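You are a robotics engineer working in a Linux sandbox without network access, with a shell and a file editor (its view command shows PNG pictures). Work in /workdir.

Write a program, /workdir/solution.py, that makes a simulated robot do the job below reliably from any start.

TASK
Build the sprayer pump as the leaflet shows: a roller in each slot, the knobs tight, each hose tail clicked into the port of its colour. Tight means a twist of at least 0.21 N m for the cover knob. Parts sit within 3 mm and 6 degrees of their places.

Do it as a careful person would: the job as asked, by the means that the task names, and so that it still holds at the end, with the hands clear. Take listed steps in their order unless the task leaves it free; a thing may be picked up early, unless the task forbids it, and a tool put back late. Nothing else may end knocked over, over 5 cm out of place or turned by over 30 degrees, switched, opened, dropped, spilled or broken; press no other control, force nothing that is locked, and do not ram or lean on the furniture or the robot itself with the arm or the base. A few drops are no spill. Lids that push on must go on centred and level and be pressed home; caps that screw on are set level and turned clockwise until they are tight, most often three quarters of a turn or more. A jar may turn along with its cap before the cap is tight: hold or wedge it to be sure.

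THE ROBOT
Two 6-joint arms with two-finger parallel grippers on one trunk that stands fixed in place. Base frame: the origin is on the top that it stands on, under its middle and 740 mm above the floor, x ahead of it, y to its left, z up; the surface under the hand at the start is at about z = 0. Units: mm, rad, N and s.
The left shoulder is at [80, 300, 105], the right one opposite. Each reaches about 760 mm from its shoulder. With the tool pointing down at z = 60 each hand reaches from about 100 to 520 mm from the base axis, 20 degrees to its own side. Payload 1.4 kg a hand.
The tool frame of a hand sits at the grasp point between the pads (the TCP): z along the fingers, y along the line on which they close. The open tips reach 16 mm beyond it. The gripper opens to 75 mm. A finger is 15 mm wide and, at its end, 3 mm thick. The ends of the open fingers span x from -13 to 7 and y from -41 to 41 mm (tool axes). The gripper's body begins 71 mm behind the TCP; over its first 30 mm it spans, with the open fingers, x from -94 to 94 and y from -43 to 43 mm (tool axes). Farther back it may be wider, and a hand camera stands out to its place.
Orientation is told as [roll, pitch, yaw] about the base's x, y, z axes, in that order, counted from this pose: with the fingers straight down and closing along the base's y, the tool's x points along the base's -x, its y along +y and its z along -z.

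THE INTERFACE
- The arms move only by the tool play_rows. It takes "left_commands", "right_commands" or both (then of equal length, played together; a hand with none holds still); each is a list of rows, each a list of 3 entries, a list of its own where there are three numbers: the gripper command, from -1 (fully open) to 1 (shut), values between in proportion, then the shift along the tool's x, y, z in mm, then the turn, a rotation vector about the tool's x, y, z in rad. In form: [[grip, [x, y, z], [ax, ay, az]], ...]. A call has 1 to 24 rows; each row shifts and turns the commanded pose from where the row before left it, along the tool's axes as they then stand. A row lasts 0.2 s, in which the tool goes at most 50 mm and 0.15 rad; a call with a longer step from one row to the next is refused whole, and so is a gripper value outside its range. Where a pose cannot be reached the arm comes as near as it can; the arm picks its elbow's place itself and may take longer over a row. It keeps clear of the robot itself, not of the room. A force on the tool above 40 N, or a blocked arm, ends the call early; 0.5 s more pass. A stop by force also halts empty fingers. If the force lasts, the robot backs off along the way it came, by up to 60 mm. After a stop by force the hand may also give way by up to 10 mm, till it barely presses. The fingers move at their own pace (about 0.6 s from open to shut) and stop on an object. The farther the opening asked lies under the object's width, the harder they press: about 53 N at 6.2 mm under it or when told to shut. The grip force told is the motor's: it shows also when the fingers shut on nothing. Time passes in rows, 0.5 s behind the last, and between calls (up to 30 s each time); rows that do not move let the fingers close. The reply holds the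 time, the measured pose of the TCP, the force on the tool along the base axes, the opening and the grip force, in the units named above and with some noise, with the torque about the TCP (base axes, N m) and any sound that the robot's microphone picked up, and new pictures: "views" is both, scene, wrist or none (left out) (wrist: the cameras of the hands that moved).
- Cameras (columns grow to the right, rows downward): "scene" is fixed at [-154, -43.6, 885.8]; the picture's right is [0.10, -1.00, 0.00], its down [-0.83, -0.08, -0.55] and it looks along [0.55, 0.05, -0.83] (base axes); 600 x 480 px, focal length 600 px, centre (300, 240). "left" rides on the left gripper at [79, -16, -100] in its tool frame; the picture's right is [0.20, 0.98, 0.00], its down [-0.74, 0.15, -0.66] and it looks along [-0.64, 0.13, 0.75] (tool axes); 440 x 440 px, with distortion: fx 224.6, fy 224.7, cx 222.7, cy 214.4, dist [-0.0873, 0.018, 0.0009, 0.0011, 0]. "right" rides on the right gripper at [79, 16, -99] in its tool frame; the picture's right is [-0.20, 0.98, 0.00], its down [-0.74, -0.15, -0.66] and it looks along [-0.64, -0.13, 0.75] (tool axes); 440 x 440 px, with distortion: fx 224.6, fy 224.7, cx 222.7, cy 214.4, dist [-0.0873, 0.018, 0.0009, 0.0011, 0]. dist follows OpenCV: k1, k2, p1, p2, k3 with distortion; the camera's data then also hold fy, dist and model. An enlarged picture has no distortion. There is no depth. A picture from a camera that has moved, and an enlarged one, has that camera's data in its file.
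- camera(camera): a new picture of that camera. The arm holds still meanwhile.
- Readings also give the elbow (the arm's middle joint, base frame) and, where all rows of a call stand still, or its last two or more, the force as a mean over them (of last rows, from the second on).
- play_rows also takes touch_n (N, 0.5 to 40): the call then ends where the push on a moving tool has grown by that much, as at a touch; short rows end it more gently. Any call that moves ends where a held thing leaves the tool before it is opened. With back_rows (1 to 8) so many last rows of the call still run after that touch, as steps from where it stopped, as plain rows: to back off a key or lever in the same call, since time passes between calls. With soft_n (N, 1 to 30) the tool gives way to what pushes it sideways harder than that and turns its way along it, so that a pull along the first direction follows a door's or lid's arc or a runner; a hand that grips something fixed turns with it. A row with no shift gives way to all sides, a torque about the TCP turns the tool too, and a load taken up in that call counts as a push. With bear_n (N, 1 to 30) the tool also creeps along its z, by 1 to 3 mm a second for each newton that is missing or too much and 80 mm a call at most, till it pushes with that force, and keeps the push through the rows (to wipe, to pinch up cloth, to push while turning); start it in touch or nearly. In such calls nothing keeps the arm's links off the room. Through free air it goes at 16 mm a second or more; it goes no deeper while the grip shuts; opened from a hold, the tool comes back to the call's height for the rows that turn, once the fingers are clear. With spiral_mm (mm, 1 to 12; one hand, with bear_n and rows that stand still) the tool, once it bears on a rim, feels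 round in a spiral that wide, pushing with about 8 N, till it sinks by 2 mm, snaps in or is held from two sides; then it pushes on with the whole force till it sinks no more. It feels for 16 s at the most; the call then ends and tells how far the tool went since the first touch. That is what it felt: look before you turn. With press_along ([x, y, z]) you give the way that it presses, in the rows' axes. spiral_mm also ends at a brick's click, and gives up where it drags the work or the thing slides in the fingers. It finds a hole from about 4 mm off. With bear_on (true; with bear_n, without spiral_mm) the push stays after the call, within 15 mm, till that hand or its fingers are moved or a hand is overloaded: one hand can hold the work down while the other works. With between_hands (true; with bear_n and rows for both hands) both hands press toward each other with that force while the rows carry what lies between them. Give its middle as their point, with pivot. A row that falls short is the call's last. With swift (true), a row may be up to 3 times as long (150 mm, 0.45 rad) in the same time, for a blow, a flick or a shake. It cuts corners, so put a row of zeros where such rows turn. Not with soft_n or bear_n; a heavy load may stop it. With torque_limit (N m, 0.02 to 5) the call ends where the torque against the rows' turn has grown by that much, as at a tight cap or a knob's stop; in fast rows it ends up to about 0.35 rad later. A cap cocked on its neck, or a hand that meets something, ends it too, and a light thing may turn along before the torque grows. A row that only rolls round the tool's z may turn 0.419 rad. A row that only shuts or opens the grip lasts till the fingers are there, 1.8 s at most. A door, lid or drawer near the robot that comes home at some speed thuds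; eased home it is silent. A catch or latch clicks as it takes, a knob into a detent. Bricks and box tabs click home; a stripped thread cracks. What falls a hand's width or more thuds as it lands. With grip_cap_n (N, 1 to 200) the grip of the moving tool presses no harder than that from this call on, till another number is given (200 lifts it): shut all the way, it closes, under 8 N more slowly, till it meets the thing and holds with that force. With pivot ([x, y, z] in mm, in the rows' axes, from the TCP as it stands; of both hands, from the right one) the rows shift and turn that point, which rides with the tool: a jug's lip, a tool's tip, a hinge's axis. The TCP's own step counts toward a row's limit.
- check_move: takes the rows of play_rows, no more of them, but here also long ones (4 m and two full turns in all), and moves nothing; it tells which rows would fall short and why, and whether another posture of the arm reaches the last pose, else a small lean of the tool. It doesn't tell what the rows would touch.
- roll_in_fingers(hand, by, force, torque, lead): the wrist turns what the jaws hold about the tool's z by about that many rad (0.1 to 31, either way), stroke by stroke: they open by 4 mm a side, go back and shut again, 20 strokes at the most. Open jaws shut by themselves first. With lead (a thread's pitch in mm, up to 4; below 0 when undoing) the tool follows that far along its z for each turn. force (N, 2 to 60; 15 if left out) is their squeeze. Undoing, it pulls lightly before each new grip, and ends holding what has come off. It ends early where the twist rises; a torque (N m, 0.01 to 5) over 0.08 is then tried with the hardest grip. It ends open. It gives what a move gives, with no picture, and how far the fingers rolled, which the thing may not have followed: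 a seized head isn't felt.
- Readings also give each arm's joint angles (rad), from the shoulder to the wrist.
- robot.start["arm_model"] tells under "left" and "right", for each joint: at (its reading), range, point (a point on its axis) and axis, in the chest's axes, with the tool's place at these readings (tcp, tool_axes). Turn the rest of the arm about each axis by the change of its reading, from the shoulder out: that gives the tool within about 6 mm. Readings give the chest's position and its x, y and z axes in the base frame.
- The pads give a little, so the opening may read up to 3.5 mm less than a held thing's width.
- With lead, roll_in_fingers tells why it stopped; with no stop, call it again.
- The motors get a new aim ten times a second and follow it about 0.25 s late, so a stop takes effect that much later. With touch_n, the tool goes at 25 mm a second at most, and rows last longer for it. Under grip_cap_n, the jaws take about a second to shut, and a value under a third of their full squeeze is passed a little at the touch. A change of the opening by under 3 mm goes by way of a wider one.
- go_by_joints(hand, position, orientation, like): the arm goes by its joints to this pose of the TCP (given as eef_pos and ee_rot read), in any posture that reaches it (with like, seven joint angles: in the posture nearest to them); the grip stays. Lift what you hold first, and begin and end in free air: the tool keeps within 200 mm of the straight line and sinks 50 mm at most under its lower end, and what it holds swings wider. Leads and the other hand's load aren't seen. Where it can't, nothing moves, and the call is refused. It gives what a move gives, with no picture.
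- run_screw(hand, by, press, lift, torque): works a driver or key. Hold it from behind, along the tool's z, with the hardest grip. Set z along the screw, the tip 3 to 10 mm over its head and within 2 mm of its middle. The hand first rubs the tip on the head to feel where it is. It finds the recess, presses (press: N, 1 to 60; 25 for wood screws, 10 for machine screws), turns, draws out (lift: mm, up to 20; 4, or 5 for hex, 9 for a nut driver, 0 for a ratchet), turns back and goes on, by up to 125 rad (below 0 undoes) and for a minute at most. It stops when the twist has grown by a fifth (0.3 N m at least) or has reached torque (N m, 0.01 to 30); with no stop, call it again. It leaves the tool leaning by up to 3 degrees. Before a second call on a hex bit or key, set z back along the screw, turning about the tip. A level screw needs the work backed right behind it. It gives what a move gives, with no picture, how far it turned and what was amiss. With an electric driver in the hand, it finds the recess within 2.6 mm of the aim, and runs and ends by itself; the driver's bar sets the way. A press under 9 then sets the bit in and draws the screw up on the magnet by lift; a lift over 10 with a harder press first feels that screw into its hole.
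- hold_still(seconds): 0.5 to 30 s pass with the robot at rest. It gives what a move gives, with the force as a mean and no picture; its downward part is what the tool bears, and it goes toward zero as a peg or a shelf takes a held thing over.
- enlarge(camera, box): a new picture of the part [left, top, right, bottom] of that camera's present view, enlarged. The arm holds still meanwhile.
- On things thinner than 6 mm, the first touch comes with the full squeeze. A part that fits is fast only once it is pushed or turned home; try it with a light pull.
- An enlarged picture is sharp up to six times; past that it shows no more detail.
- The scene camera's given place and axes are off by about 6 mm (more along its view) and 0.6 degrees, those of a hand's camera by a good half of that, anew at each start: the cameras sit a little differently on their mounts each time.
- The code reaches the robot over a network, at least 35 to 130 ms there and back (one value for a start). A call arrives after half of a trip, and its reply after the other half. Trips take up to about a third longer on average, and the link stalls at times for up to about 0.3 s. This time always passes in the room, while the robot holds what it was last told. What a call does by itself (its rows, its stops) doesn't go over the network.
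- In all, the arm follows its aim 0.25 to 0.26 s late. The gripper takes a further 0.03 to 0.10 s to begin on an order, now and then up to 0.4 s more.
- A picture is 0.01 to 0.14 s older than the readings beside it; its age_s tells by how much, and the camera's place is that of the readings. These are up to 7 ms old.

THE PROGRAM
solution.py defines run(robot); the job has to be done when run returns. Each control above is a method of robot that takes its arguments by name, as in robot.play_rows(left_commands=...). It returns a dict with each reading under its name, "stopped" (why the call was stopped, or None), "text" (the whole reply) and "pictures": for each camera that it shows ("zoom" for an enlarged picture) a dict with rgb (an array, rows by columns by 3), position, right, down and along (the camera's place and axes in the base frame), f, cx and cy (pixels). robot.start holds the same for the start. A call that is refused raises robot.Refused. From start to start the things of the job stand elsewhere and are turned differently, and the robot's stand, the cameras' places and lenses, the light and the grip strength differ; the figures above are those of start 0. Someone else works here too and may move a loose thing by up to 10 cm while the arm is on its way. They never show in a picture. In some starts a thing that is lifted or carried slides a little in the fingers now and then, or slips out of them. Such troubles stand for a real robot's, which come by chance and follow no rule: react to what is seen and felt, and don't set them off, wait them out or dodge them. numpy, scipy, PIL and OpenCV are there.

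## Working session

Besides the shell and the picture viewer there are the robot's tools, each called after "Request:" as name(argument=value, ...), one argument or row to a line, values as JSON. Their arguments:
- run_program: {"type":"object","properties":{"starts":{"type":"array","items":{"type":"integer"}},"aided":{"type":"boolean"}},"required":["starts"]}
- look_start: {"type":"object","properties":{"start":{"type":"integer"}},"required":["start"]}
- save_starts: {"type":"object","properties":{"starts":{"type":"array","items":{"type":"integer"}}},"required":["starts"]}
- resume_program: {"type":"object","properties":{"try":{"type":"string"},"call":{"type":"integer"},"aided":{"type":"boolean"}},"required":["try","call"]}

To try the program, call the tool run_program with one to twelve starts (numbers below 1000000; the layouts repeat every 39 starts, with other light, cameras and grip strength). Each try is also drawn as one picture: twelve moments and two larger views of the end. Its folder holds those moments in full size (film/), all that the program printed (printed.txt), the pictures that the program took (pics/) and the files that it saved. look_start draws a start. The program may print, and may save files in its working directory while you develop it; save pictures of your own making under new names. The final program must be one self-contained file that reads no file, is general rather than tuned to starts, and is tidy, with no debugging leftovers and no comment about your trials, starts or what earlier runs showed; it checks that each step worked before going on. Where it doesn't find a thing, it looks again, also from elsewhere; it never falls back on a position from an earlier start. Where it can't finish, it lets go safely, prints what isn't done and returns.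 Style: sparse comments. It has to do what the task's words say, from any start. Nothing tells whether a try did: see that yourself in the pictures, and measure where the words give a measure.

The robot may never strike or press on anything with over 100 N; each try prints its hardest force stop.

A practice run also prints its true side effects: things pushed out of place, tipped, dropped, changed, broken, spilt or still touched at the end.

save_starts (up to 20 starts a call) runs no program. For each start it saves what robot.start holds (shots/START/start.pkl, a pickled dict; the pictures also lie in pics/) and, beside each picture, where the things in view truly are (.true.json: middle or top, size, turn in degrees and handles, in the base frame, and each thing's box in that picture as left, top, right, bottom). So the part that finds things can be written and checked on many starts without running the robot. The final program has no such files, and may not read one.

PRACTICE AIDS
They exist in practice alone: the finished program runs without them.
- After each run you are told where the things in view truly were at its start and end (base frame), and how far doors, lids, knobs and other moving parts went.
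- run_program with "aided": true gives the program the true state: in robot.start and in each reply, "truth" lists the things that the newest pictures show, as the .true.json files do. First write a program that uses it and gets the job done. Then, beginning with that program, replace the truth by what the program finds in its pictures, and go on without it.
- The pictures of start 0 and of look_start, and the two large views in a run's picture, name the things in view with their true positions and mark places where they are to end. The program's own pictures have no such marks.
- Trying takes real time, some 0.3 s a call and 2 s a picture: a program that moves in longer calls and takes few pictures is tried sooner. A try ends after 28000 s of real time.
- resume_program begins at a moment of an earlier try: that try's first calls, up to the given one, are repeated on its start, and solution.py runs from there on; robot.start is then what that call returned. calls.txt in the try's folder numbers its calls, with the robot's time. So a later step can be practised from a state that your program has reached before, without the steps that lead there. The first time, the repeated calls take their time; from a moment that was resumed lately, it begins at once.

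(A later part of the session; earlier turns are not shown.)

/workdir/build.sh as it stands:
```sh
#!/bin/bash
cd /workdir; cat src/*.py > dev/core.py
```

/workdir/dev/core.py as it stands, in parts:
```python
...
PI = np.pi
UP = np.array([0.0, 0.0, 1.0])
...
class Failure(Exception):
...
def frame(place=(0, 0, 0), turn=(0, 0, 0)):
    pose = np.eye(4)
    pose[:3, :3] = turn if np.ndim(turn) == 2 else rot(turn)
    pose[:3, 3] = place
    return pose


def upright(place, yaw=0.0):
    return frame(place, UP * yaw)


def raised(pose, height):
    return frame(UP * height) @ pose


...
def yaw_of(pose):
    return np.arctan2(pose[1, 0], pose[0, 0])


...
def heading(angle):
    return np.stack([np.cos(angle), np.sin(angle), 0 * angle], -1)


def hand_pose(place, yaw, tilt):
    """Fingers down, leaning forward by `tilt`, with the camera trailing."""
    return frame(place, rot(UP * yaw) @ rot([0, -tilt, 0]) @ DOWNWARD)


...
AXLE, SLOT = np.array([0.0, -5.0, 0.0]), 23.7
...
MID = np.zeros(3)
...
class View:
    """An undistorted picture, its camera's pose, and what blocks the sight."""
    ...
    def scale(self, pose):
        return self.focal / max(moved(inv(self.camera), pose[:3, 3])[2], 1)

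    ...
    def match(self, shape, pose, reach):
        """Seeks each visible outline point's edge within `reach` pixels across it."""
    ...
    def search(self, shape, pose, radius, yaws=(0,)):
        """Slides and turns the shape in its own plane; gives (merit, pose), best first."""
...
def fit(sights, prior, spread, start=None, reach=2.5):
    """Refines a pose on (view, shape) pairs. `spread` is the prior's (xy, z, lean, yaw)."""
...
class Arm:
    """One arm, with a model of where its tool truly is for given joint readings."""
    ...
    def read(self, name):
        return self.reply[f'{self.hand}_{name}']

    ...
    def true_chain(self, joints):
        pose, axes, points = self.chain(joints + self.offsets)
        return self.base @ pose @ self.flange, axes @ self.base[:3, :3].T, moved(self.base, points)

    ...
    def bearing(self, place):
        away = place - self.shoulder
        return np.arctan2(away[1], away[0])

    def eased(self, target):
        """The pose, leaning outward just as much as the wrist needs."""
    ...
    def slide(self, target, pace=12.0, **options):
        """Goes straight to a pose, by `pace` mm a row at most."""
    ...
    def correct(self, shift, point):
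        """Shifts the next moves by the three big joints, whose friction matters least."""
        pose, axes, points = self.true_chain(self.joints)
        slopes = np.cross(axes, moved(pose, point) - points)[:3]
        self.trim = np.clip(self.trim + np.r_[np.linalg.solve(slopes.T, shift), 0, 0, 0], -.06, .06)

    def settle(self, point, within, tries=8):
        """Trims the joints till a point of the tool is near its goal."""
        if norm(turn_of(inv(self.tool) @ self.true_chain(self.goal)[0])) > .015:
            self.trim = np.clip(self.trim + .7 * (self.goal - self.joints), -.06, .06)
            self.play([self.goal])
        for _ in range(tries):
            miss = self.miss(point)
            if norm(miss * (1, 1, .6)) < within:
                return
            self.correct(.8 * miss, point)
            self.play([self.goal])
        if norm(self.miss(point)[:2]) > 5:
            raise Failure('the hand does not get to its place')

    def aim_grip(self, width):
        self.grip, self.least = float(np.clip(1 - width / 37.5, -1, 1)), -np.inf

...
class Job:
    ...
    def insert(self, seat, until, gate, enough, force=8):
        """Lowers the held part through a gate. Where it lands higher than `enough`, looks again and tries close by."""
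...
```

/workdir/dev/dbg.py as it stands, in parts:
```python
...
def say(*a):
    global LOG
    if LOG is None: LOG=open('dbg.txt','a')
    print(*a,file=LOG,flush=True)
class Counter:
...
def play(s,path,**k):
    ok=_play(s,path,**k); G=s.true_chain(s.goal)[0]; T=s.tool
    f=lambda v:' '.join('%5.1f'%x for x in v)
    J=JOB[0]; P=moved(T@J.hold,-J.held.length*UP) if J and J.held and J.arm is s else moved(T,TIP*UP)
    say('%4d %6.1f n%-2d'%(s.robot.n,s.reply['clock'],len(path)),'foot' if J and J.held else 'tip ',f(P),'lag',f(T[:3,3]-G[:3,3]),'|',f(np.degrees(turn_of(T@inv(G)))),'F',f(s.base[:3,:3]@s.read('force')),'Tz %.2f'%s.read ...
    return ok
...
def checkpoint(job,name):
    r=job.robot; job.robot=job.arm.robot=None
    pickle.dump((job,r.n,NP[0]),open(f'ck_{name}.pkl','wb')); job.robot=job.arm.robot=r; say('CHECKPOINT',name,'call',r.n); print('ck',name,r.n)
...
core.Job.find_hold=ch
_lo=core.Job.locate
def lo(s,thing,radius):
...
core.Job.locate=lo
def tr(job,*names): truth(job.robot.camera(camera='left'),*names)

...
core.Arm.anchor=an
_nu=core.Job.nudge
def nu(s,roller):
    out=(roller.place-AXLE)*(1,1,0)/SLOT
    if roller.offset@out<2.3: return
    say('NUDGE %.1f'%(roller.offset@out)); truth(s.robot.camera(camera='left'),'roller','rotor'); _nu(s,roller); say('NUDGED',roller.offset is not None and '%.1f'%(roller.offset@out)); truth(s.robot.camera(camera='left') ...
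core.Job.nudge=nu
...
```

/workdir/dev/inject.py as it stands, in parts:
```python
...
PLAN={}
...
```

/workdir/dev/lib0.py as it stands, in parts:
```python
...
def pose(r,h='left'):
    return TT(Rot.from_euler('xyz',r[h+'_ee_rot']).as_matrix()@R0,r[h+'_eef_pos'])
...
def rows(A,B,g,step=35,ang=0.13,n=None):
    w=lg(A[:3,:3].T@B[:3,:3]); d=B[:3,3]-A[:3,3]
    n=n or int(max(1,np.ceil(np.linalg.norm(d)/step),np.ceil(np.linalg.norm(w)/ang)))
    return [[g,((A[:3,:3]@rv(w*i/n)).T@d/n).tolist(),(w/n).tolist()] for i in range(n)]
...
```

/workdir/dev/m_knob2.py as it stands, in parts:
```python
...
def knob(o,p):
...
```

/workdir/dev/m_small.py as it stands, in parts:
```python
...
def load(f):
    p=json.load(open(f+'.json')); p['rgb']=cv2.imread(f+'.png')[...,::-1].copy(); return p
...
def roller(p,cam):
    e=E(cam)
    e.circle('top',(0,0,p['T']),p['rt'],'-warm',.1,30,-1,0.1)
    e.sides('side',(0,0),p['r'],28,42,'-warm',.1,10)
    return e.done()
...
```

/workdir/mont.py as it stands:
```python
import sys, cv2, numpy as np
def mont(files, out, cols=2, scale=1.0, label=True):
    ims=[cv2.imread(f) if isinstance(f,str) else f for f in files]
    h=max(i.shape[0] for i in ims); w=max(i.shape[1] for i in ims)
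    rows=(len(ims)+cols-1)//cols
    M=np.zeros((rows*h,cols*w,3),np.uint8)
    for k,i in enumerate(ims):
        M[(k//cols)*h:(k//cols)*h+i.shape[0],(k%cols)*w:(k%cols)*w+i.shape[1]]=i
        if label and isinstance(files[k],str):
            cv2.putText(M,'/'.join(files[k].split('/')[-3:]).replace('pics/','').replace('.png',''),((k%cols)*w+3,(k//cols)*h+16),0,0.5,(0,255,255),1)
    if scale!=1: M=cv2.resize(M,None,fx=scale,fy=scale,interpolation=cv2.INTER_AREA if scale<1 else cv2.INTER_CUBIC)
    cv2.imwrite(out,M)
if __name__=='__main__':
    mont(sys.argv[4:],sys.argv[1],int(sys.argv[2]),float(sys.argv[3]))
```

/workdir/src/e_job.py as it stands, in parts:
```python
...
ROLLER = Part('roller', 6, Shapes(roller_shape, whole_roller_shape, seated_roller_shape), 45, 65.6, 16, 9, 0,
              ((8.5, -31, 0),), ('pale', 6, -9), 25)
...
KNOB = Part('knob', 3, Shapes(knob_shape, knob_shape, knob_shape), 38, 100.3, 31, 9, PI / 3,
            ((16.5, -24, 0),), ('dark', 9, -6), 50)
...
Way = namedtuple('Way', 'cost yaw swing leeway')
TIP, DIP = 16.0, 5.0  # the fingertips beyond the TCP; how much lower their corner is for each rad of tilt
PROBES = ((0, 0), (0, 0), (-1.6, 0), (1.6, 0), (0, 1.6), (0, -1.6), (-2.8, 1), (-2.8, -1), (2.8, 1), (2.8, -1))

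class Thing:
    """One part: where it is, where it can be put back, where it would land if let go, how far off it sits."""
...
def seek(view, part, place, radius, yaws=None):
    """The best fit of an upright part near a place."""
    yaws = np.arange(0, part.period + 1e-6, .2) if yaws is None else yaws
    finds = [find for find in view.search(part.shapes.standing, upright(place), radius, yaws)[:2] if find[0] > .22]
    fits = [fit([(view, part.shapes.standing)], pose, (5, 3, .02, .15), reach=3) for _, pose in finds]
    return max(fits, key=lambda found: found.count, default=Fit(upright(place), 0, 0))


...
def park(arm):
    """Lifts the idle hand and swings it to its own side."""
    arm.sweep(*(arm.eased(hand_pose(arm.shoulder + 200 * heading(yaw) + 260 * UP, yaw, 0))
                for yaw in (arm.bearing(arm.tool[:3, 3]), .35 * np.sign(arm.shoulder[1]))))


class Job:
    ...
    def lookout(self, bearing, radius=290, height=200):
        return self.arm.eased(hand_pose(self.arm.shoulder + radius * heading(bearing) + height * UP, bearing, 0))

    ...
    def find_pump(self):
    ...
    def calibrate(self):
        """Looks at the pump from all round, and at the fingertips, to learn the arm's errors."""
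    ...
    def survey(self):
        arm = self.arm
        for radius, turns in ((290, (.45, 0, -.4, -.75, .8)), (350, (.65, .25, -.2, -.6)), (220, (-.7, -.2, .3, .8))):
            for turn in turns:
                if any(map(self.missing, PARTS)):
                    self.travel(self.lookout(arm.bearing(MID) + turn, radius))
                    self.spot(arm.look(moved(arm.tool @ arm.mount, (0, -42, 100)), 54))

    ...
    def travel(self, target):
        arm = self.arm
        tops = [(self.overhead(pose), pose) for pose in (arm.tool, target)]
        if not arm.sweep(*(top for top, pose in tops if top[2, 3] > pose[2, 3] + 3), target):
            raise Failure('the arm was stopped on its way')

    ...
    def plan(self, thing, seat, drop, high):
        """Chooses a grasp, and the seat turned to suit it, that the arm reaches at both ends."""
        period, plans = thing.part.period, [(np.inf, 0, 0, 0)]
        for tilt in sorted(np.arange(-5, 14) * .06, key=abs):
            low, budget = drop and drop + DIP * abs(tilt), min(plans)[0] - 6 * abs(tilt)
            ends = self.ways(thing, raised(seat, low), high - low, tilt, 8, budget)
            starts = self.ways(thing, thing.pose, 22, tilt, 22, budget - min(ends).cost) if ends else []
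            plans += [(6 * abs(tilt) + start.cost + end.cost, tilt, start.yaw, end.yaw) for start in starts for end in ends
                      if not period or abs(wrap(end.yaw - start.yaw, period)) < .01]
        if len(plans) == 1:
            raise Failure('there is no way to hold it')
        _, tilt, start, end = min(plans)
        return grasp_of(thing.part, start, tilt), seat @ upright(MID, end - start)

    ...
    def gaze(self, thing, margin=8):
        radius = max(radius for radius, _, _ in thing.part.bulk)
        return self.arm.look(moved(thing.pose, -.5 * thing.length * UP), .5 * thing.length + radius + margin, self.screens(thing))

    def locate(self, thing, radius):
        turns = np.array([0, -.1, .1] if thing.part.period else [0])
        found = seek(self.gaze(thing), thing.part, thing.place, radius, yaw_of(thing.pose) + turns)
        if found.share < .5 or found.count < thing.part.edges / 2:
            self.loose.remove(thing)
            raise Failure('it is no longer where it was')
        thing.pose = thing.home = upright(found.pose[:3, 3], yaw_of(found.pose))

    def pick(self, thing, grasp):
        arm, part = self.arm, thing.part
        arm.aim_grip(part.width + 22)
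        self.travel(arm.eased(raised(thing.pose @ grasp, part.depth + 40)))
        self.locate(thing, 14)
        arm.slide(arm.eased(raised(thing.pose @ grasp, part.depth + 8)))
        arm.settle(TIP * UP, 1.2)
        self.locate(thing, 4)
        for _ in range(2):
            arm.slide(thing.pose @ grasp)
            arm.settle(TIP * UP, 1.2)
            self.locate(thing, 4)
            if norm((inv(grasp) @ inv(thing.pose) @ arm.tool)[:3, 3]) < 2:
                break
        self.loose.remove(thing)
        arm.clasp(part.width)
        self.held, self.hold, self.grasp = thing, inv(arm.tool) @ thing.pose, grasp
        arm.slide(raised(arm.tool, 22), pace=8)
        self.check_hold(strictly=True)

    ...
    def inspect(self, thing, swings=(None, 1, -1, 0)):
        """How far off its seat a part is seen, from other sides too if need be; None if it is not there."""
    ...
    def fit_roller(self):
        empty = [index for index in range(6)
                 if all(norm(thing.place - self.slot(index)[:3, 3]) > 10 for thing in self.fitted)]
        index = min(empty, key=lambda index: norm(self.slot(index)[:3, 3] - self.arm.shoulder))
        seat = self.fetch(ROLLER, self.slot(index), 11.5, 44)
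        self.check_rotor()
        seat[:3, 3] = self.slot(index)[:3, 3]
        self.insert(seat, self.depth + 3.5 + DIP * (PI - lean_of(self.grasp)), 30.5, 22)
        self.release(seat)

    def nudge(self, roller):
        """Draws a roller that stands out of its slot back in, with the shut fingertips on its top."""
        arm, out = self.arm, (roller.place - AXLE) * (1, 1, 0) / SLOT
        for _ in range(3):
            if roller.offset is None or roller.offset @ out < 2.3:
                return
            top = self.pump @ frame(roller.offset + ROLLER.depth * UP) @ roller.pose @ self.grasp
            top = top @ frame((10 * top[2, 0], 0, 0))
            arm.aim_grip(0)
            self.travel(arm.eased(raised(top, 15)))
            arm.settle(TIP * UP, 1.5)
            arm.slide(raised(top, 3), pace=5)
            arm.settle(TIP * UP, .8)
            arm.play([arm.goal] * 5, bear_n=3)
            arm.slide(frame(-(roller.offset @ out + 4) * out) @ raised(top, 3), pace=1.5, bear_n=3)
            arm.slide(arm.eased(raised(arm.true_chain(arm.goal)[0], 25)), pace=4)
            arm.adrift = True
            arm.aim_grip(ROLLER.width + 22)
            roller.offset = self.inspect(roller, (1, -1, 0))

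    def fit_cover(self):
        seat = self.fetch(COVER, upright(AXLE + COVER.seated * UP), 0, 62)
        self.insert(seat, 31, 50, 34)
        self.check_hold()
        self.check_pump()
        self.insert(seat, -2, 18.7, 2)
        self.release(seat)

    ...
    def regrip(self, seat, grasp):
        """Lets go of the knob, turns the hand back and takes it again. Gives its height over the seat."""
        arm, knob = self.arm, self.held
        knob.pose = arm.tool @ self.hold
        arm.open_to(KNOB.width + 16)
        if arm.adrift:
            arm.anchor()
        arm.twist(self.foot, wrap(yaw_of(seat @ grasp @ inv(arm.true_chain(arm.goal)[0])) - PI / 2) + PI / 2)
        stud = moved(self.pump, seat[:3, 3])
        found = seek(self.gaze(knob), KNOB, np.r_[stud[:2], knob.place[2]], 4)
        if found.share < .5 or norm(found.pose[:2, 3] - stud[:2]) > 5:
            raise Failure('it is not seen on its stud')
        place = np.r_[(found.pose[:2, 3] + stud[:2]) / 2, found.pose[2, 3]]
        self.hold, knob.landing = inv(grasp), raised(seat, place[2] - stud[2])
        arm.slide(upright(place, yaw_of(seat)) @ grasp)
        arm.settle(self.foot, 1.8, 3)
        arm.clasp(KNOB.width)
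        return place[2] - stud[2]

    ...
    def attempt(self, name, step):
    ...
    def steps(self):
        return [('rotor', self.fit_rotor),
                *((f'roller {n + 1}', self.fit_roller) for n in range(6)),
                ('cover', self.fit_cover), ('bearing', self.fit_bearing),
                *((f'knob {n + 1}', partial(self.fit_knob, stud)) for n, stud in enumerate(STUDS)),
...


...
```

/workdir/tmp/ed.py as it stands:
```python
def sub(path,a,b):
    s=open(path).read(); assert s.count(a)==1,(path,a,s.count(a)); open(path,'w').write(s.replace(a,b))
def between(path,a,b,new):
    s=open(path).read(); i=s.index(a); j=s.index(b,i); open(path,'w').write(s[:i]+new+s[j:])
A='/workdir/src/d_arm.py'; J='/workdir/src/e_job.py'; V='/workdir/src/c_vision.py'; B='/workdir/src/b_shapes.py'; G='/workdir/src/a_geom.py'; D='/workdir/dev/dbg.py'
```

```bash
cd /workdir; inc(){ echo "=== $1 $2"; grep -B$3 -A$4 -m1 "FAIL.*$2" runs/$1/dbg.txt | grep -E "^ *[0-9]+ +[0-9.]+ n|fit v|hold|HOLD|LOC|FAIL|  T ($5)" | cut -c1-175; }; inc 029_start4 "no longer" 5 22 rotor; inc 029_start5 slipped 6 22 rotor; inc 029_start6 slipped 6 26 "cover knob"; inc 029_start11 slipped 4 26 bearing;  grep -A24 "FAIL fetch.*slipped" runs/029_start11/dbg.txt | grep "T bearing"
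```

```text
=== 029_start4 no longer
  LOC rotor share 0.99 n 158
  60   98.7 n4  tip  -183.1  54.3  71.4 lag   2.1  -4.2  -4.2 |  -1.6  -0.5  -0.1 F  -5.4  11.8   3.1 Tz 0.08 s0 -1.0 w 37.8 0.1  
  61   99.5 n1  tip  -185.5  58.7  73.9 lag  -0.3  -0.2  -1.9 |  -0.3  -0.2  -0.1 F  -2.8   6.6  -0.4 Tz 0.07 s0 -1.0 w 37.8 0.2  
  62  100.3 n1  tip  -185.2  59.8  75.5 lag   0.0   0.8  -0.4 |   0.2  -0.0  -0.2 F  -0.2   0.2  -2.5 Tz 0.05 s0 -1.0 w 37.8 0.1  
  LOC rotor share 0.00 n 0
FAIL pick Failure('it is no longer where it was')
FAIL fetch Failure('it is no longer where it was')
   T rotor [-184.6   59.6   60. ] yaw 0.0 tilt 0 [14.0, 106.0]
  65  101.8 n3  tip  -185.7  59.9  76.1 lag  -0.4   0.9   0.2 |   0.2   0.1  -0.1 F  -3.8   9.8   3.3 Tz 0.05 s0 -0.2 w 49.5 0.1  
  66  103.6 n6  tip  -188.0  64.8 121.8 lag  -2.1   4.5   5.5 |   1.7   0.9  -0.0 F   5.7 -10.8  -5.1 Tz 0.07 s0 -1.0 w 49.5 0.0  
  68  107.3 n11 tip  -116.7 -129.9 183.8 lag   0.7   3.5  -0.5 |   0.7  -0.2  -1.0 F  -2.1   5.7   3.1 Tz -0.11 s0 -1.0 w 49.5 0.1  
=== 029_start5 slipped
  66  106.1 n3  tip  -185.9  60.3  78.7 lag  -0.2   0.2   0.1 |   0.3   0.2  -0.0 F  -0.5   2.5   0.7 Tz 0.02 s0 -1.0 w 15.7 56.7  
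  67  107.3 n3  foot -184.1  58.4  37.9 lag   1.2  -1.3  -0.4 |  -0.3  -0.2  -0.1 F   5.5 -10.1  -9.9 Tz -0.02 s0 -1.0 w 15.7 56.7  
  fit v29 rotor (-183.92 57.79 129.75 yaw -0.0 lean 0.06 0.31) d [0.46 -1.07 -0.15 | 0.00 0.21 0.05] share 0.95 n 123
  hold (tool frame) top [-13.46  -0.03 -10.35] foot [29.19  0.05 71.16] vs plan [0.06 -0.23 -0.41 | -0.12 0.03 -0.03] depth 29.6 True
  HOLDT est-true [-0.12  1.47  2.75] tilt est 0.3 true 1
FAIL fetch Failure('it slipped out of the fingers')
   T rotor [-185.3   58.9   60. ] yaw -9.0 tilt 0 [14.0, 106.0]
  71  112.2 n3  tip  -138.6  54.1 172.2 lag  -0.3   0.5   0.9 |   0.2   0.2  -0.3 F   0.0  -0.5  -1.9 Tz -0.02 s0 0.2 w 12.2 0.0  
  72  114.1 n6  tip  -138.6  57.6 211.5 lag   0.3   2.7  -1.4 |   0.5   0.2  -0.3 F   0.6  -2.1  -4.1 Tz 0.08 s0 0.2 w 12.2 0.0  
  74  117.8 n11 tip  -115.3 -144.4 182.1 lag  -1.4   2.5  -2.3 |   0.4  -0.2  -0.8 F  -3.7   5.8   4.1 Tz -0.06 s0 -1.0 w 12.2 0.1  
  fit v30 rotor (-187.24 61.66 108.54 yaw 20.5 lean -0.27 0.54) d [0.07 -3.30 2.54 | -0.60 -0.05 -2.45] share 0.70 n 87
=== 029_start6 slipped
 585  697.5 n3  tip  150.4 -77.5  29.4 lag  -0.2   1.3   0.1 |   0.2   0.1  -0.4 F  -1.8  -4.3   1.3 Tz -0.04 s0 1.0 w 29.3 52.4  
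 586  698.7 n3  foot 152.0 -74.3  31.5 lag   1.9   4.2  -4.6 |   0.3  -0.2  -0.0 F   0.0   0.3  -3.5 Tz 0.05 s0 0.2 w 29.3 51.6  
  fit v126 knob (151.16 -74.91 56.08 yaw -0.7 lean 0.45 -0.84) d [-0.80 -0.44 0.58 | 0.49 0.61 -1.02] share 0.96 n 79
  hold (tool frame) top [-0.87  0.13  7.02] foot [ 4.72  0.39 30.36] vs plan [-0.61 -1.14 -0.07 | 0.49 0.46 -0.81] depth 8.9 True
  HOLDT est-true [1.16 2.13 1.08] tilt est 0.9 true 1
FAIL fit_knob Failure('it slipped out of the fingers')
   T cover knob [157.7 -57.8  26. ] yaw -16.0 tilt 0 [14.0, 38.0]
   T cover knob [211.4 -80.4  26. ] yaw 0.0 tilt 0 [14.0, 38.0]
   T cover knob [273.7 -80.4  26. ] yaw 0.0 tilt 0 [14.0, 38.0]
 590  703.3 n3  tip  150.9 -68.5 152.8 lag  -0.3   0.2   0.0 |   0.0   0.1  -0.1 F   1.1   2.0   0.2 Tz 0.07 s0 -1.0 w 12.3 0.1  
 591  705.2 n6  tip  152.1 -67.1 193.6 lag   1.1   1.2   0.7 |   1.0  -0.3  -0.5 F  -2.7  -6.3  -5.7 Tz 0.06 s0 -0.6 w 12.3 0.2  
 593  709.9 n15 tip  -119.5 -126.1 183.4 lag  -0.5   2.6  -0.9 |   0.3  -0.1  -0.3 F  -1.1   5.5   3.3 Tz 0.02 s0 -1.0 w 12.3 0.1  
 595  712.8 n9  tip    4.7 -89.5 184.2 lag  -1.4   1.6  -0.1 |   0.3  -0.1   0.9 F   0.2   5.9   3.5 Tz 0.08 s0 1.0 w 12.3 0.1  
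 597  715.6 n8  tip  121.0 -105.4 183.3 lag  -0.4   1.4  -0.9 |  -0.1   0.2   0.5 F   2.3   5.9   5.3 Tz 0.04 s0 1.0 w 12.3 0.1  
  fit v129 knob (157.55 -53.68 35.81 yaw 43.4 lean 0.08 0.56) d [0.54 0.28 -2.19 | -0.34 0.45 -2.42] share 0.82 n 83
  fit v129 knob (157.54 -53.66 35.83 yaw 43.0 lean 0.11 0.65) d [0.47 0.40 -2.17 | -0.44 0.49 8.58] share 0.83 n 82
=== 029_start11 slipped
  fit v105 bearing (-61.21 -104.07 53.34 yaw -2.8 lean 0.20 -0.38) d [0.99 -0.12 0.14 | -0.39 -0.16 -0.00] share 0.95 n 101
  hold (tool frame) top [-1.69  0.23  7.  ] foot [ 2.15  0.22 26.63] vs plan [-0.23 -0.04 0.15 | -0.69 -0.30 1.43] depth 9.2 True
  HOLDT est-true [-1.14  1.85  0.34] tilt est 0.4 true 1
FAIL fetch Failure('it slipped out of the fingers')
   T bearing [-65.8 -88.9  24. ] yaw 3.0 tilt 0 [14.0, 34.0]
 422  463.8 n3  tip  -25.9 -30.2 155.4 lag  -0.2   1.0  -0.7 |   0.2   0.0  -0.1 F  -0.1   0.7   0.5 Tz 0.01 s0 -0.6 w 12.2 0.0  
 423  465.4 n5  tip  -26.5 -25.0 193.6 lag  -0.3   3.6  -2.2 |   0.9   0.1  -0.0 F   0.1   0.0  -3.0 Tz -0.05 s0 0.2 w 12.2 0.0  
 425  468.6 n9  tip  -114.3 -140.0 183.0 lag   0.8   3.7  -1.4 |   0.3   0.2  -0.4 F  -2.5   4.5   3.5 Tz -0.04 s0 -1.0 w 12.2 0.0  
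  fit v106 bearing (-67.43 -88.02 33.67 yaw -3.6 lean -0.08 0.63) d [0.56 0.18 -0.33 | -0.63 -0.10 -3.64] share 0.96 n 112
 427  475.6 n16 tip  -68.4 -92.6  74.3 lag  -0.9  -4.3   0.3 |  -0.8   0.1   0.6 F  -2.6   5.0   2.7 Tz 0.07 s0 1.0 w 54.0 0.0  
  fit v107 bearing (-66.50 -86.96 33.54 yaw -3.6 lean -0.09 0.14) d [0.04 0.19 -0.46 | -0.13 -0.10 0.02] share 0.97 n 112
   T bearing [-65.8 -88.9  24. ] yaw 3.0 tilt 0 [14.0, 34.0]
   T bearing [-78.5 -84.6  24. ] yaw -5.0 tilt 0 [14.0, 34.0]
```

```bash
cd /workdir; inc(){ echo "=== $1 $2"; grep -B$3 -A$4 -m1 "FAIL.*$2" runs/$1/dbg.txt | grep -E "^ *[0-9]+ +[0-9.]+ n|fit v|hold|HOLD|LOC|FAIL|RET|ANCH|  T ($5)" | cut -c1-175; }; inc 029_start0 "not seen on" 14 22 "cover knob"; inc 029_start2 "does not get" 18 22 "cover knob"
```

```text
=== 029_start0 not seen on
 554  575.0 n17 foot   0.2  55.4  82.2 lag   0.9   0.2   2.1 |  -0.7   0.2   2.1 F   1.7  -9.8   3.8 Tz 0.13 s0 -1.0 w 29.3 52.2  {'torque_limit': 0.25}
 555  577.5 n3  foot   1.0  55.9  83.2 lag   1.6   0.7   3.2 |  -0.6   0.3   1.5 F  -0.3  -1.6   0.5 Tz -0.01 s0 -0.6 w 47.4 0.1  
 556  581.5 n17 foot  -1.8  63.7  78.9 lag  -1.4   7.8  -1.2 |   0.7  -0.0  -1.9 F  -0.9  -8.2  -1.9 Tz -0.06 s0 1.0 w 47.4 0.0  
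  fit v123 knob (0.65 53.14 108.20 yaw 24.5 lean 0.26 0.02) d [2.87 -2.00 2.03 | 0.09 0.25 1.56] share 0.94 n 79
  fit v123 knob (0.66 53.14 108.20 yaw 24.5 lean 0.29 0.04) d [2.08 -2.31 2.03 | 0.10 0.27 -9.89] share 0.95 n 80
 558  582.4 n1  foot  -1.8  61.5  79.9 lag  -1.8   7.1  -4.4 |   0.1   0.4  -0.2 F  -1.8   0.5  -3.4 Tz -0.05 s0 1.0 w 47.4 0.1  
 559  583.2 n1  foot  -0.1  57.0  83.7 lag  -0.0   2.6  -0.6 |   0.2   0.4  -0.2 F  -0.3  10.1   2.9 Tz -0.10 s0 1.0 w 47.4 0.2  
 560  583.9 n1  foot   0.2  51.1  83.4 lag   0.2  -2.9  -0.8 |  -0.5   0.3  -0.2 F   0.6  11.0   3.7 Tz -0.02 s0 1.0 w 47.4 0.1  
 561  584.7 n1  foot  -0.3  55.0  87.0 lag  -0.3   0.5   2.7 |   0.4   0.4  -0.1 F  -0.8 -10.6  -3.3 Tz 0.01 s0 1.0 w 47.4 0.1  
 562  586.0 n3  foot   0.1  54.8  86.7 lag   0.1   0.2   2.5 |   0.4   0.3  -0.2 F   0.6  10.3   7.3 Tz -0.03 s0 1.0 w 28.8 52.9  
  RET regrip 7.1575001019412525
 563  590.2 n17 foot   0.1  55.1  86.9 lag   0.5   0.8   2.8 |  -0.1   0.9   1.3 F  -0.2  -0.9  -0.4 Tz 0.15 s0 -1.0 w 28.8 53.6  {'torque_limit': 0.25}
 564  591.5 n3  foot   0.7  55.6  87.1 lag   0.9   1.2   3.0 |   0.1   0.7   0.7 F   0.6   1.1   0.9 Tz 0.06 s0 -1.0 w 46.7 0.1  
 565  595.7 n17 foot   2.5  57.0  86.4 lag   2.2   2.2   2.2 |   0.8  -0.2  -0.9 F  -0.8 -10.0  -4.0 Tz -0.14 s0 1.0 w 46.7 0.0  
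FAIL regrip Failure('it is not seen on its stud')
FAIL fit_knob Failure('it is not seen on its stud')
   T cover knob [ 0.  54.7 95. ] yaw 197.0 tilt 0 [83.0, 107.0]
   T cover knob [211.4 -80.4  26. ] yaw 0.0 tilt 0 [14.0, 38.0]
   T cover knob [273.7 -80.4  26. ] yaw 0.0 tilt 0 [14.0, 38.0]
 568  597.6 n3  tip    2.2  56.6 101.6 lag   1.9   2.0   2.3 |   0.8  -0.1  -0.5 F   0.1  -0.2  -0.9 Tz 0.03 s0 0.6 w 58.8 0.1  
 569  599.5 n6  tip    3.2  60.6 141.6 lag   1.1   3.1  -0.1 |   0.3  -0.1  -0.1 F  -0.8  10.8   4.1 Tz -0.02 s0 1.0 w 58.8 0.0  
=== 029_start2 does not get
 571  641.6 n17 foot   1.8  57.7  82.1 lag   1.5   3.6   1.2 |   0.0  -0.3  -1.5 F  -1.4 -10.3  -3.5 Tz -0.05 s0 1.0 w 47.2 0.0  
  fit v131 knob (-0.27 53.77 104.66 yaw 40.9 lean 0.93 0.13) d [-0.74 1.48 -1.05 | 0.54 0.76 -4.92] share 0.94 n 79
  fit v131 knob (-0.25 53.78 104.67 yaw 40.9 lean 0.93 0.15) d [-1.00 1.29 -1.04 | 0.45 0.83 6.54] share 0.95 n 80
 573  642.6 n1  foot   1.3  56.4  82.2 lag   1.2   2.4   1.5 |  -0.2  -0.3  -0.3 F  -0.2 -12.0  -4.8 Tz -0.09 s0 1.0 w 47.2 0.1  
 574  643.3 n1  foot   1.0  50.0  76.6 lag   0.9  -3.3  -4.0 |  -1.5  -0.3  -0.2 F   0.2  12.0   2.9 Tz -0.08 s0 1.0 w 47.2 0.0  
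 575  644.1 n1  foot   0.5  56.3  83.2 lag   0.5   2.2   2.6 |  -0.0  -0.1  -0.3 F  -0.2  -9.7  -4.6 Tz -0.11 s0 0.2 w 47.2 0.0  
 576  644.9 n1  foot   0.3  50.9  77.4 lag   0.3  -2.5  -3.2 |  -1.3  -0.1  -0.1 F   0.4   6.7   1.1 Tz -0.06 s0 0.2 w 47.2 0.0  
 577  646.2 n3  foot   0.8  53.8  79.2 lag   0.7   0.0  -1.5 |  -0.6  -0.3  -0.0 F   0.3  -3.3  -0.2 Tz -0.06 s0 -0.2 w 29.5 59.5  
  RET regrip 4.508068945101428
 578  650.6 n17 foot  -2.8  53.4  78.7 lag  -1.9  -0.3  -1.8 |  -1.1   1.5   2.2 F   3.9 -14.3  -5.3 Tz 0.09 s0 -1.0 w 29.6 59.9  {'torque_limit': 0.25}
 579  652.4 n3  foot  -3.0  53.6  78.4 lag  -2.1  -0.1  -2.1 |  -1.1   1.5   1.2 F   0.2   1.4   0.6 Tz -0.07 s0 -0.2 w 46.7 0.2  
 580  656.4 n17 foot  -0.6  56.9  81.2 lag  -0.5   2.7   0.5 |  -0.0  -0.0  -1.4 F  -0.5 -11.1  -4.8 Tz -0.09 s0 1.0 w 46.7 0.0  
  fit v132 knob (-0.42 53.53 103.95 yaw 34.3 lean 0.81 -0.02) d [1.23 -1.50 1.28 | 0.47 0.65 -0.11] share 0.94 n 82
  fit v132 knob (-0.43 53.54 103.94 yaw 34.4 lean 0.84 0.01) d [0.63 -1.42 1.27 | 0.53 0.65 -11.49] share 0.94 n 82
 582  657.4 n1  foot  -0.8  56.0  81.5 lag  -0.7   2.1   1.5 |  -0.1  -0.1   0.1 F  -0.4  -4.7  -0.6 Tz -0.09 s0 1.0 w 46.7 0.1  
 583  658.1 n1  foot  -0.2  51.1  76.7 lag  -0.2  -2.3  -3.2 |  -1.3  -0.1   0.2 F  -0.5   3.0  -0.7 Tz -0.09 s0 1.0 w 46.7 0.1  
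 584  658.9 n1  foot  -0.3  57.7  82.9 lag  -0.2   3.6   2.9 |   0.1  -0.1   0.2 F  -1.4 -11.1  -4.5 Tz -0.04 s0 1.0 w 46.7 0.0  
 585  659.8 n1  foot   0.2  48.5  75.8 lag   0.2  -4.6  -4.1 |  -1.7  -0.2   0.2 F  -0.2   6.8   1.3 Tz -0.05 s0 1.0 w 46.7 0.1  
FAIL regrip Failure('the hand does not get to its place')
FAIL fit_knob Failure('the hand does not get to its place')
   T cover knob [ 0.  54.7 92. ] yaw 33.0 tilt 0 [80.0, 104.0]
   T cover knob [211.4 -80.4  26. ] yaw 0.0 tilt 0 [14.0, 38.0]
   T cover knob [273.7 -80.4  26. ] yaw 0.0 tilt 0 [14.0, 38.0]
 587  661.2 n3  tip   -0.1  53.4  95.2 lag   0.1  -0.4   0.3 |  -0.7  -0.1   0.2 F  -0.5 -10.8  -4.3 Tz -0.06 s0 1.0 w 58.5 0.0  
 588  663.0 n6  tip    0.1  55.9 130.9 lag   0.2   1.4  -4.5 |  -0.9  -0.1   0.1 F   0.1   0.5  -3.0 Tz -0.09 s0 1.0 w 58.5 0.1  
```

```bash
cd /workdir; grep -B8 -m1 "FAIL pick" runs/029_start4/dbg.txt | grep "fit v" | tail -1 | cut -c1-60; grep -B30 -m1 "FAIL pick" runs/029_start7/dbg.txt | grep -E "fit v|LOC|PLAN" | tail -4 | cut -c1-150; grep -A18 -m1 "FAIL pick" runs/029_start7/dbg.txt | grep "T cover knob";  python3 mont.py tmp/m.png 3 0.75 runs/029_start4/v/02{6,7,8}.jpg runs/029_start0/v/12{3,4,5}.jpg
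```

```text
  fit v26 rotor (-185.28 58.95 105.87 yaw -0.1 lean -0.08 0.
  fit v146 knob (-0.07 54.74 100.96 yaw 11.7 lean 0.86 -0.23) d [-0.42 0.20 -0.24 | 0.40 0.80 0.28] share 0.90 n 84
  fit v146 knob (-0.08 54.74 100.95 yaw 11.7 lean 0.86 -0.24) d [-0.46 0.11 -0.24 | 0.33 0.83 11.69] share 0.90 n 84
PLAN knob (212.41 -79.16 38.00 yaw 0.7 lean 0.00 0.00) -> (-47.63 -27.50 100.30 yaw 135.0 lean 0.00 0.00) tilt 0.06 angle 3.14 cpu 0.4
  LOC knob share 0.00 n 0
   T cover knob [244.7 -16.1  26. ] yaw 0.0 tilt 0 [14.0, 38.0]
   T cover knob [273.7 -80.4  26. ] yaw 0.0 tilt 0 [14.0, 38.0]
```

View /workdir/tmp/m.png

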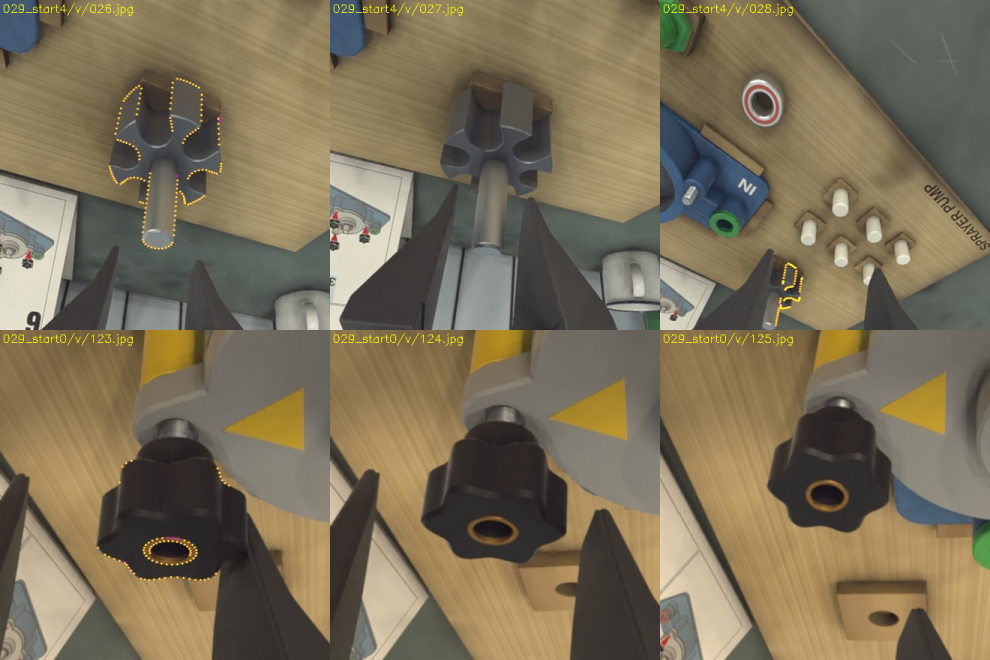

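```bash
cd /workdir; cat > tmp/r1.py <<'E'
import sys,pickle; sys.path.insert(0,'/workdir/dev')
import core; from core import *
np.set_printoptions(suppress=True,precision=2,linewidth=200)
def V(p): pic,a,k=pickle.load(open(p,'rb')); return View(pic,*a,**k)
v=V('runs/029_start4/v/027.pkl'); P=upright((-185.28,58.95,105.87),0)
for r in (4,8,14):
    f=v.search(rotor_shape,P,r,(0,-.1,.1)); print(r,[(round(m,2),(p-P)[:3,3]) for m,p in f])
f=fit([(v,rotor_shape)],P,(5,3,.02,.15),reach=3); print(f.share,f.count,f.pose[:3,3], v.scale(P))
f=fit([(v,rotor_shape)],P,(5,5,.02,.15),reach=8); print(f.share,f.count,f.pose[:3,3])
v=V('runs/029_start0/v/124.pkl')
for z in (107,110,111):
  P=upright((0,55,z))
  for r in (4,8):
    f=v.search(knob_shape,P,r,np.arange(0,PI/3+1e-6,.2)); print(z,r,[(round(m,2),(p-P)[:3,3]) for m,p in f[:2]])
print(v.scale(P))
E
python3 tmp/r1.py; grep -B12 -m1 "FAIL pick" runs/029_start4/dbg.txt | cut -c1-170
```

```text
4 [(np.float64(0.21), array([-0.93,  3.72,  0.  ])), (np.float64(0.17), array([0.  , 0.93, 0.  ])), (np.float64(0.15), array([0.  , 1.86, 0.  ]))]
8 [(np.float64(0.22), array([-0.93,  4.65,  0.  ])), (np.float64(0.17), array([0.  , 0.93, 0.  ])), (np.float64(0.15), array([ 1.86, -5.58,  0.  ]))]
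14 [(np.float64(0.22), array([-0.93,  4.65,  0.  ])), (np.float64(0.17), array([0.  , 0.93, 0.  ])), (np.float64(0.15), array([ 1.86, -5.58,  0.  ]))]
0.48427672955974843 77 [-185.21   59.96  104.55] 2.6905710025344685
0.9290322580645162 144 [-185.26   60.13  108.84]
107 4 [(np.float64(0.74), array([-0.41,  0.  ,  0.  ])), (np.float64(0.69), array([-0.41,  0.  ,  0.  ]))]
107 8 [(np.float64(0.82), array([-0.5,  0. ,  0. ])), (np.float64(0.77), array([-0.5,  0. ,  0. ]))]
110 4 [(np.float64(0.62), array([ 3.64, -0.81,  0.  ])), (np.float64(0.61), array([ 3.64, -0.81,  0.  ]))]
110 8 [(np.float64(0.76), array([ 4., -1.,  0.])), (np.float64(0.75), array([ 4., -1.,  0.]))]
111 4 [(np.float64(0.18), array([ 3.62, -1.61,  0.  ])), (np.float64(0.17), array([ 3.62, -1.61,  0.  ]))]
111 8 [(np.float64(0.71), array([ 5.5, -1.5,  0. ])), (np.float64(0.7), array([ 5.5, -1.5,  0. ]))]
6.209510583303715
  LOC rotor share 0.97 n 156
  54   94.0 n3  tip  -187.2  62.3 117.6 lag  -1.0   2.0   2.6 |   0.5   0.5   0.6 F   5.2  -9.3  -5.0 Tz 0.06 s0 -0.6 w 37.8 0.0  
  55   94.8 n1  tip  -185.2  58.3 112.0 lag   0.7  -1.7  -2.8 |  -0.6   0.0   0.3 F  -3.7   5.8   2.4 Tz 0.08 s0 -0.6 w 37.8 0.0  
  56   95.6 n1  tip  -185.1  59.0 113.5 lag   0.8  -1.1  -1.4 |  -0.4   0.0  -0.0 F  -2.5   5.3  -0.0 Tz 0.08 s0 -1.0 w 37.8 0.1  
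  57   96.4 n1  tip  -186.8  62.3 119.2 lag  -0.7   1.9   4.2 |   0.5   0.6  -0.0 F   5.4 -10.9  -5.0 Tz 0.07 s0 -0.6 w 37.8 0.0  
  58   97.1 n1  tip  -186.2  61.1 115.8 lag  -0.3   0.9   0.8 |  -0.0   0.2  -0.1 F   1.4   0.2   2.4 Tz 0.12 s0 -1.0 w 37.8 0.1  
  fit v26 rotor (-185.28 58.95 105.87 yaw -0.1 lean -0.08 0.00) d [-0.32 0.64 -1.10 | -0.00 -0.08 0.01] share 0.99 n 158
  LOC rotor share 0.99 n 158
  60   98.7 n4  tip  -183.1  54.3  71.4 lag   2.1  -4.2  -4.2 |  -1.6  -0.5  -0.1 F  -5.4  11.8   3.1 Tz 0.08 s0 -1.0 w 37.8 0.1  
  61   99.5 n1  tip  -185.5  58.7  73.9 lag  -0.3  -0.2  -1.9 |  -0.3  -0.2  -0.1 F  -2.8   6.6  -0.4 Tz 0.07 s0 -1.0 w 37.8 0.2  
  62  100.3 n1  tip  -185.2  59.8  75.5 lag   0.0   0.8  -0.4 |   0.2  -0.0  -0.2 F  -0.2   0.2  -2.5 Tz 0.05 s0 -1.0 w 37.8 0.1  
  LOC rotor share 0.00 n 0
FAIL pick Failure('it is no longer where it was')
```

```bash
cd /workdir; cat > tmp/g1.py <<'E'
import re,glob,numpy as np,sys
np.set_printoptions(suppress=True,precision=2,linewidth=200)
for d in sorted(glob.glob('/workdir/runs/%s_start*'%sys.argv[1])):
    L=open(d+'/dbg.txt').read().split('\n'); rows=[]
    for l in L:
        m=re.match(r' *(\d+) +\S+ n(\d+) +(tip|foot) +(\S+) +(\S+) +(\S+) lag +(\S+) +(\S+) +(\S+) \| +(\S+) +(\S+) +(\S+) .* w (\S+) (\S+)',l)
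        rows.append(m and (int(m[2]),float(m[14])<5,np.array(m.groups()[6:9],float)))
    seq=[];cur=[]
    for r in rows:
        if r and r[0]==1 and r[1] and cur: cur.append(r[2])
        else:
            if len(cur)>1: seq.append(np.array(cur))
            cur=[r[2]] if r else []
    rat=np.array([-(b-a)@a/(a@a) for s in seq for a,b in zip(s[1:],s[2:]) if a@a>2])
    print(d.split('/')[-1].ljust(12),'n',len(seq),'tries %.1f'%np.mean([len(s)-1 for s in seq]),'ratio',np.percentile(rat,[10,25,50,75,90]),'final',np.percentile([np.linalg.norm(s[-1]*(1,1,.6)) for s in seq],[50,90,100]))
E
python3 tmp/g1.py 029
```

```text
029_start0   n 52 tries 2.3 ratio [0.06 0.27 0.69 1.32 1.64] final [1.02 1.68 4.21]
029_start10  n 54 tries 2.2 ratio [0.15 0.51 1.2  1.66 1.9 ] final [0.89 1.31 3.06]
029_start11  n 47 tries 1.9 ratio [0.23 0.45 0.68 1.23 1.85] final [0.92 1.2  1.53]
029_start12  n 44 tries 1.8 ratio [0.11 0.42 0.64 1.11 1.7 ] final [0.99 1.46 1.67]
029_start13  n 42 tries 1.5 ratio [0.19 0.39 0.68 0.95 1.1 ] final [0.88 1.35 1.67]
029_start2   n 47 tries 2.1 ratio [0.42 0.69 1.13 1.68 2.14] final [1.   1.54 5.22]
029_start3   n 50 tries 1.9 ratio [0.15 0.35 0.66 1.21 1.4 ] final [0.87 1.32 1.8 ]
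029_start4   n 37 tries 1.9 ratio [0.2  0.44 0.72 1.4  1.85] final [1.01 1.43 2.12]
029_start5   n 50 tries 2.0 ratio [0.06 0.38 0.56 0.94 1.38] final [0.93 1.49 2.05]
029_start6   n 45 tries 1.8 ratio [0.29 0.56 0.96 1.62 1.97] final [0.99 1.27 3.7 ]
029_start7   n 51 tries 2.1 ratio [0.16 0.35 0.56 0.92 1.21] final [1.04 1.52 1.82]
029_start8   n 43 tries 2.3 ratio [0.12 0.4  0.93 1.44 1.88] final [0.86 1.23 1.53]
```

```bash
cd /workdir; python3 - <<'E'
import sys; sys.path.insert(0,'/workdir/tmp')
from ed import *
sub(A,"""        for _ in range(tries):
            miss = self.miss(point)
            if norm(miss * (1, 1, .6)) < within:
                return
            self.correct(.8 * miss, point)""","""        miss = np.zeros(3)
        for _ in range(tries):
            last, miss = miss, self.miss(point)
            if norm(miss * (1, 1, .6)) < within:
                return
            self.correct((.45 if miss @ last < 0 else .8) * miss, point)""")
between(J,"    def locate(","    def pick(",'''    def recognise(self, thing, place, radius, yaws=None):
        """The pose of an upright part that is expected near a place, or None."""
        view, fits = self.gaze(thing), []
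        for rise in (0, 3, -3):
            if all(found.share < .75 for found in fits):
                fits.append(seek(view, thing.part, place + rise * UP, radius, yaws))
        best = max(fits, key=lambda found: found.count)
        if best.share > .5 and best.count > thing.part.edges / 2:
            return upright(best.pose[:3, 3], yaw_of(best.pose))

    def locate(self, thing, radius):
        turns = np.array([0, -.1, .1] if thing.part.period else [0])
        pose = self.recognise(thing, thing.place, radius, yaw_of(thing.pose) + turns)
        if pose is None:
            self.loose.remove(thing)
            raise Failure('it is no longer where it was')
        thing.pose = thing.home = pose

''')
sub(J,"""        found = seek(self.gaze(knob), KNOB, np.r_[stud[:2], knob.place[2]], 4)
        if found.share < .5 or norm(found.pose[:2, 3] - stud[:2]) > 5:
            raise Failure('it is not seen on its stud')
        place = np.r_[(found.pose[:2, 3] + stud[:2]) / 2, found.pose[2, 3]]
""","""        seen = self.recognise(knob, np.r_[stud[:2], knob.place[2]], 4)
        if seen is None or norm(seen[:2, 3] - stud[:2]) > 5:
            raise Failure('it is not seen on its stud')
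        place = np.r_[(seen[:2, 3] + stud[:2]) / 2, seen[2, 3]]
""")
between(J,"    def nudge(","    def fit_cover(",'''    def nudge(self, roller):
        """Draws a roller that stands out of its slot back in, with the shut fingers' edge on the outside of its top."""
        arm, out = self.arm, (roller.place - AXLE) * (1, 1, 0) / SLOT
        tips = Thing(ROLLER._replace(width=0, depth=-8), upright(roller.place + 9 * out))
        for _ in range(3):
            if roller.offset is None or roller.offset @ out < 2.3:
                return
            ways = [(way.cost + 8 * tilt, way.yaw, tilt) for tilt in (.2, .3, .4, .5)
                    for way in self.ways(tips, tips.pose, 10, tilt, 0) if heading(way.yaw) @ out > .3]
            if not ways:
                return
            edge = self.pump @ hand_pose(roller.place + roller.offset + 4.5 * out + 3 * UP, *min(ways)[1:]) @ frame(-EDGE)
            arm.aim_grip(0)
            self.travel(raised(edge, 12))
            arm.settle(EDGE, 1.5)
            arm.slide(edge, pace=5)
            arm.settle(EDGE, .8)
            arm.play([arm.goal] * 5, bear_n=3)
            arm.slide(frame(-(roller.offset @ out + 3) * out) @ edge, pace=1.5, bear_n=3)
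            arm.slide(arm.eased(raised(arm.true_chain(arm.goal)[0], 25)), pace=4)
            arm.adrift = True
            arm.aim_grip(ROLLER.width + 22)
            roller.offset = self.inspect(roller, (1, -1, 0))

''')
sub(J,"""TIP, DIP = 16.0, 5.0  # the fingertips beyond the TCP; how much lower their corner is for each rad of tilt
""","""TIP, EDGE = 16.0, np.array([5.5, 0, 16])  # the fingertips' middle and their near edge, from the TCP
""")
sub(J,"drop + DIP * abs(tilt)","drop + EDGE[0] * abs(tilt)")
sub(J,"3.5 + DIP * (PI","2.5 + EDGE[0] * (PI")
between(D,"_lo=core.Job.locate","def tr(job",'''_lo=core.Job.recognise
def lo(s,thing,*a):
    _sk=core.seek; R=[]
    def sk(*a): R.append(_sk(*a)); return R[-1]
    core.seek=sk
    try: return _lo(s,thing,*a)
    finally: core.seek=_sk; say('  LOC',thing.part.name.split()[-1],*('share %.2f n %d'%(r.share,r.count) for r in R))
core.Job.recognise=lo
''')
sub(D,"    if roller.offset@out<2.3: return\n    say('NUDGE","    if roller.offset@out<2.3 or NONUDGE[0]: return\n    say('NUDGE")
sub(D,"_nu=core.Job.nudge","NONUDGE=[0]; _nu=core.Job.nudge")
E
./build.sh; python3 dev/mock.py; grep -A8 -m1 "^NUDGE " /tmp/mock/dbg.txt | cut -c1-150; grep -c FAIL /tmp/mock/dbg.txt; grep -c "bear_n" /tmp/mock/dbg.txt
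cat > solution.py <<'E'
import sys; sys.path.insert(0,'/workdir/dev')
from dbg import *
import inject
inject.PLAN[inject.START]=[('roller 3','stray',5),('roller 4','stray',5),('roller 5','stray',8),('roller 6','stray',5)]
def run(robot):
    robot=Counter(robot); job=Job(robot); NONUDGE[0]=1
    park(Arm(robot,'right')); job.find_pump(); job.calibrate(); job.survey()
    for s in job.steps()[:7]: job.attempt(*s)
    checkpoint(job,'rollers'); NONUDGE[0]=0
    for t in job.fitted[1:]: say('STEP roller',job.fitted.index(t)); job.nudge(t)
    job.travel(job.lookout(job.arm.bearing(MID)+.5))
E
```

```text
NUDGE 2.5
 200  159.9 n19 tip   34.0  -0.1  81.5 lag   1.2  -0.1  -0.2 |  -0.0  -0.1  -0.2 F   0.0  -0.0   2.0 Tz 0.10 s0 -1.0 w 14.5 0  heard: snap  
 201  161.2 n3  tip   33.9  -0.1  69.6 lag   1.1  -0.1  -0.1 |  -0.0  -0.1  -0.2 F   0.0  -0.0   2.0 Tz 0.10 s0 -1.0 w 14.5 0  heard: snap  
 202  162.1 n1  tip   33.0  -0.0  69.7 lag   0.2  -0.0  -0.0 |  -0.0  -0.1  -0.1 F   0.0  -0.0   2.0 Tz 0.10 s0 -1.0 w 14.5 0  heard: snap  
 203  163.8 n5  tip   33.0  -0.0  69.7 lag   0.2  -0.0  -0.0 |  -0.0  -0.1  -0.1 F   0.0  -0.0   2.0 Tz 0.10 s0 -1.0 w 14.5 0  heard: snap  {'bear_n':
 204  165.3 n4  tip   27.2   0.0  69.8 lag  -0.0   0.1   0.1 |   0.0  -0.0   0.1 F   0.0  -0.0   2.0 Tz 0.10 s0 -1.0 w 14.5 0  heard: snap  {'bear_n':
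 205  167.4 n7  tip   27.2   0.2  94.9 lag  -0.1   0.2   0.2 |   0.1  -0.0   0.1 F   0.0  -0.0   2.0 Tz 0.10 s0 -1.0 w 14.5 0  heard: snap  
  ANCHOR left ok [0.00 0.00 0.00 | 0.00 -0.00 0.00]
 208  173.8 n25 tip   -1.8  13.1 139.1 lag   1.2   0.2   0.2 |   0.1  -0.1  -0.2 F   0.0  -0.0   2.0 Tz 0.10 s0 -1.0 w 38.0 0  heard: snap  
0
6
```

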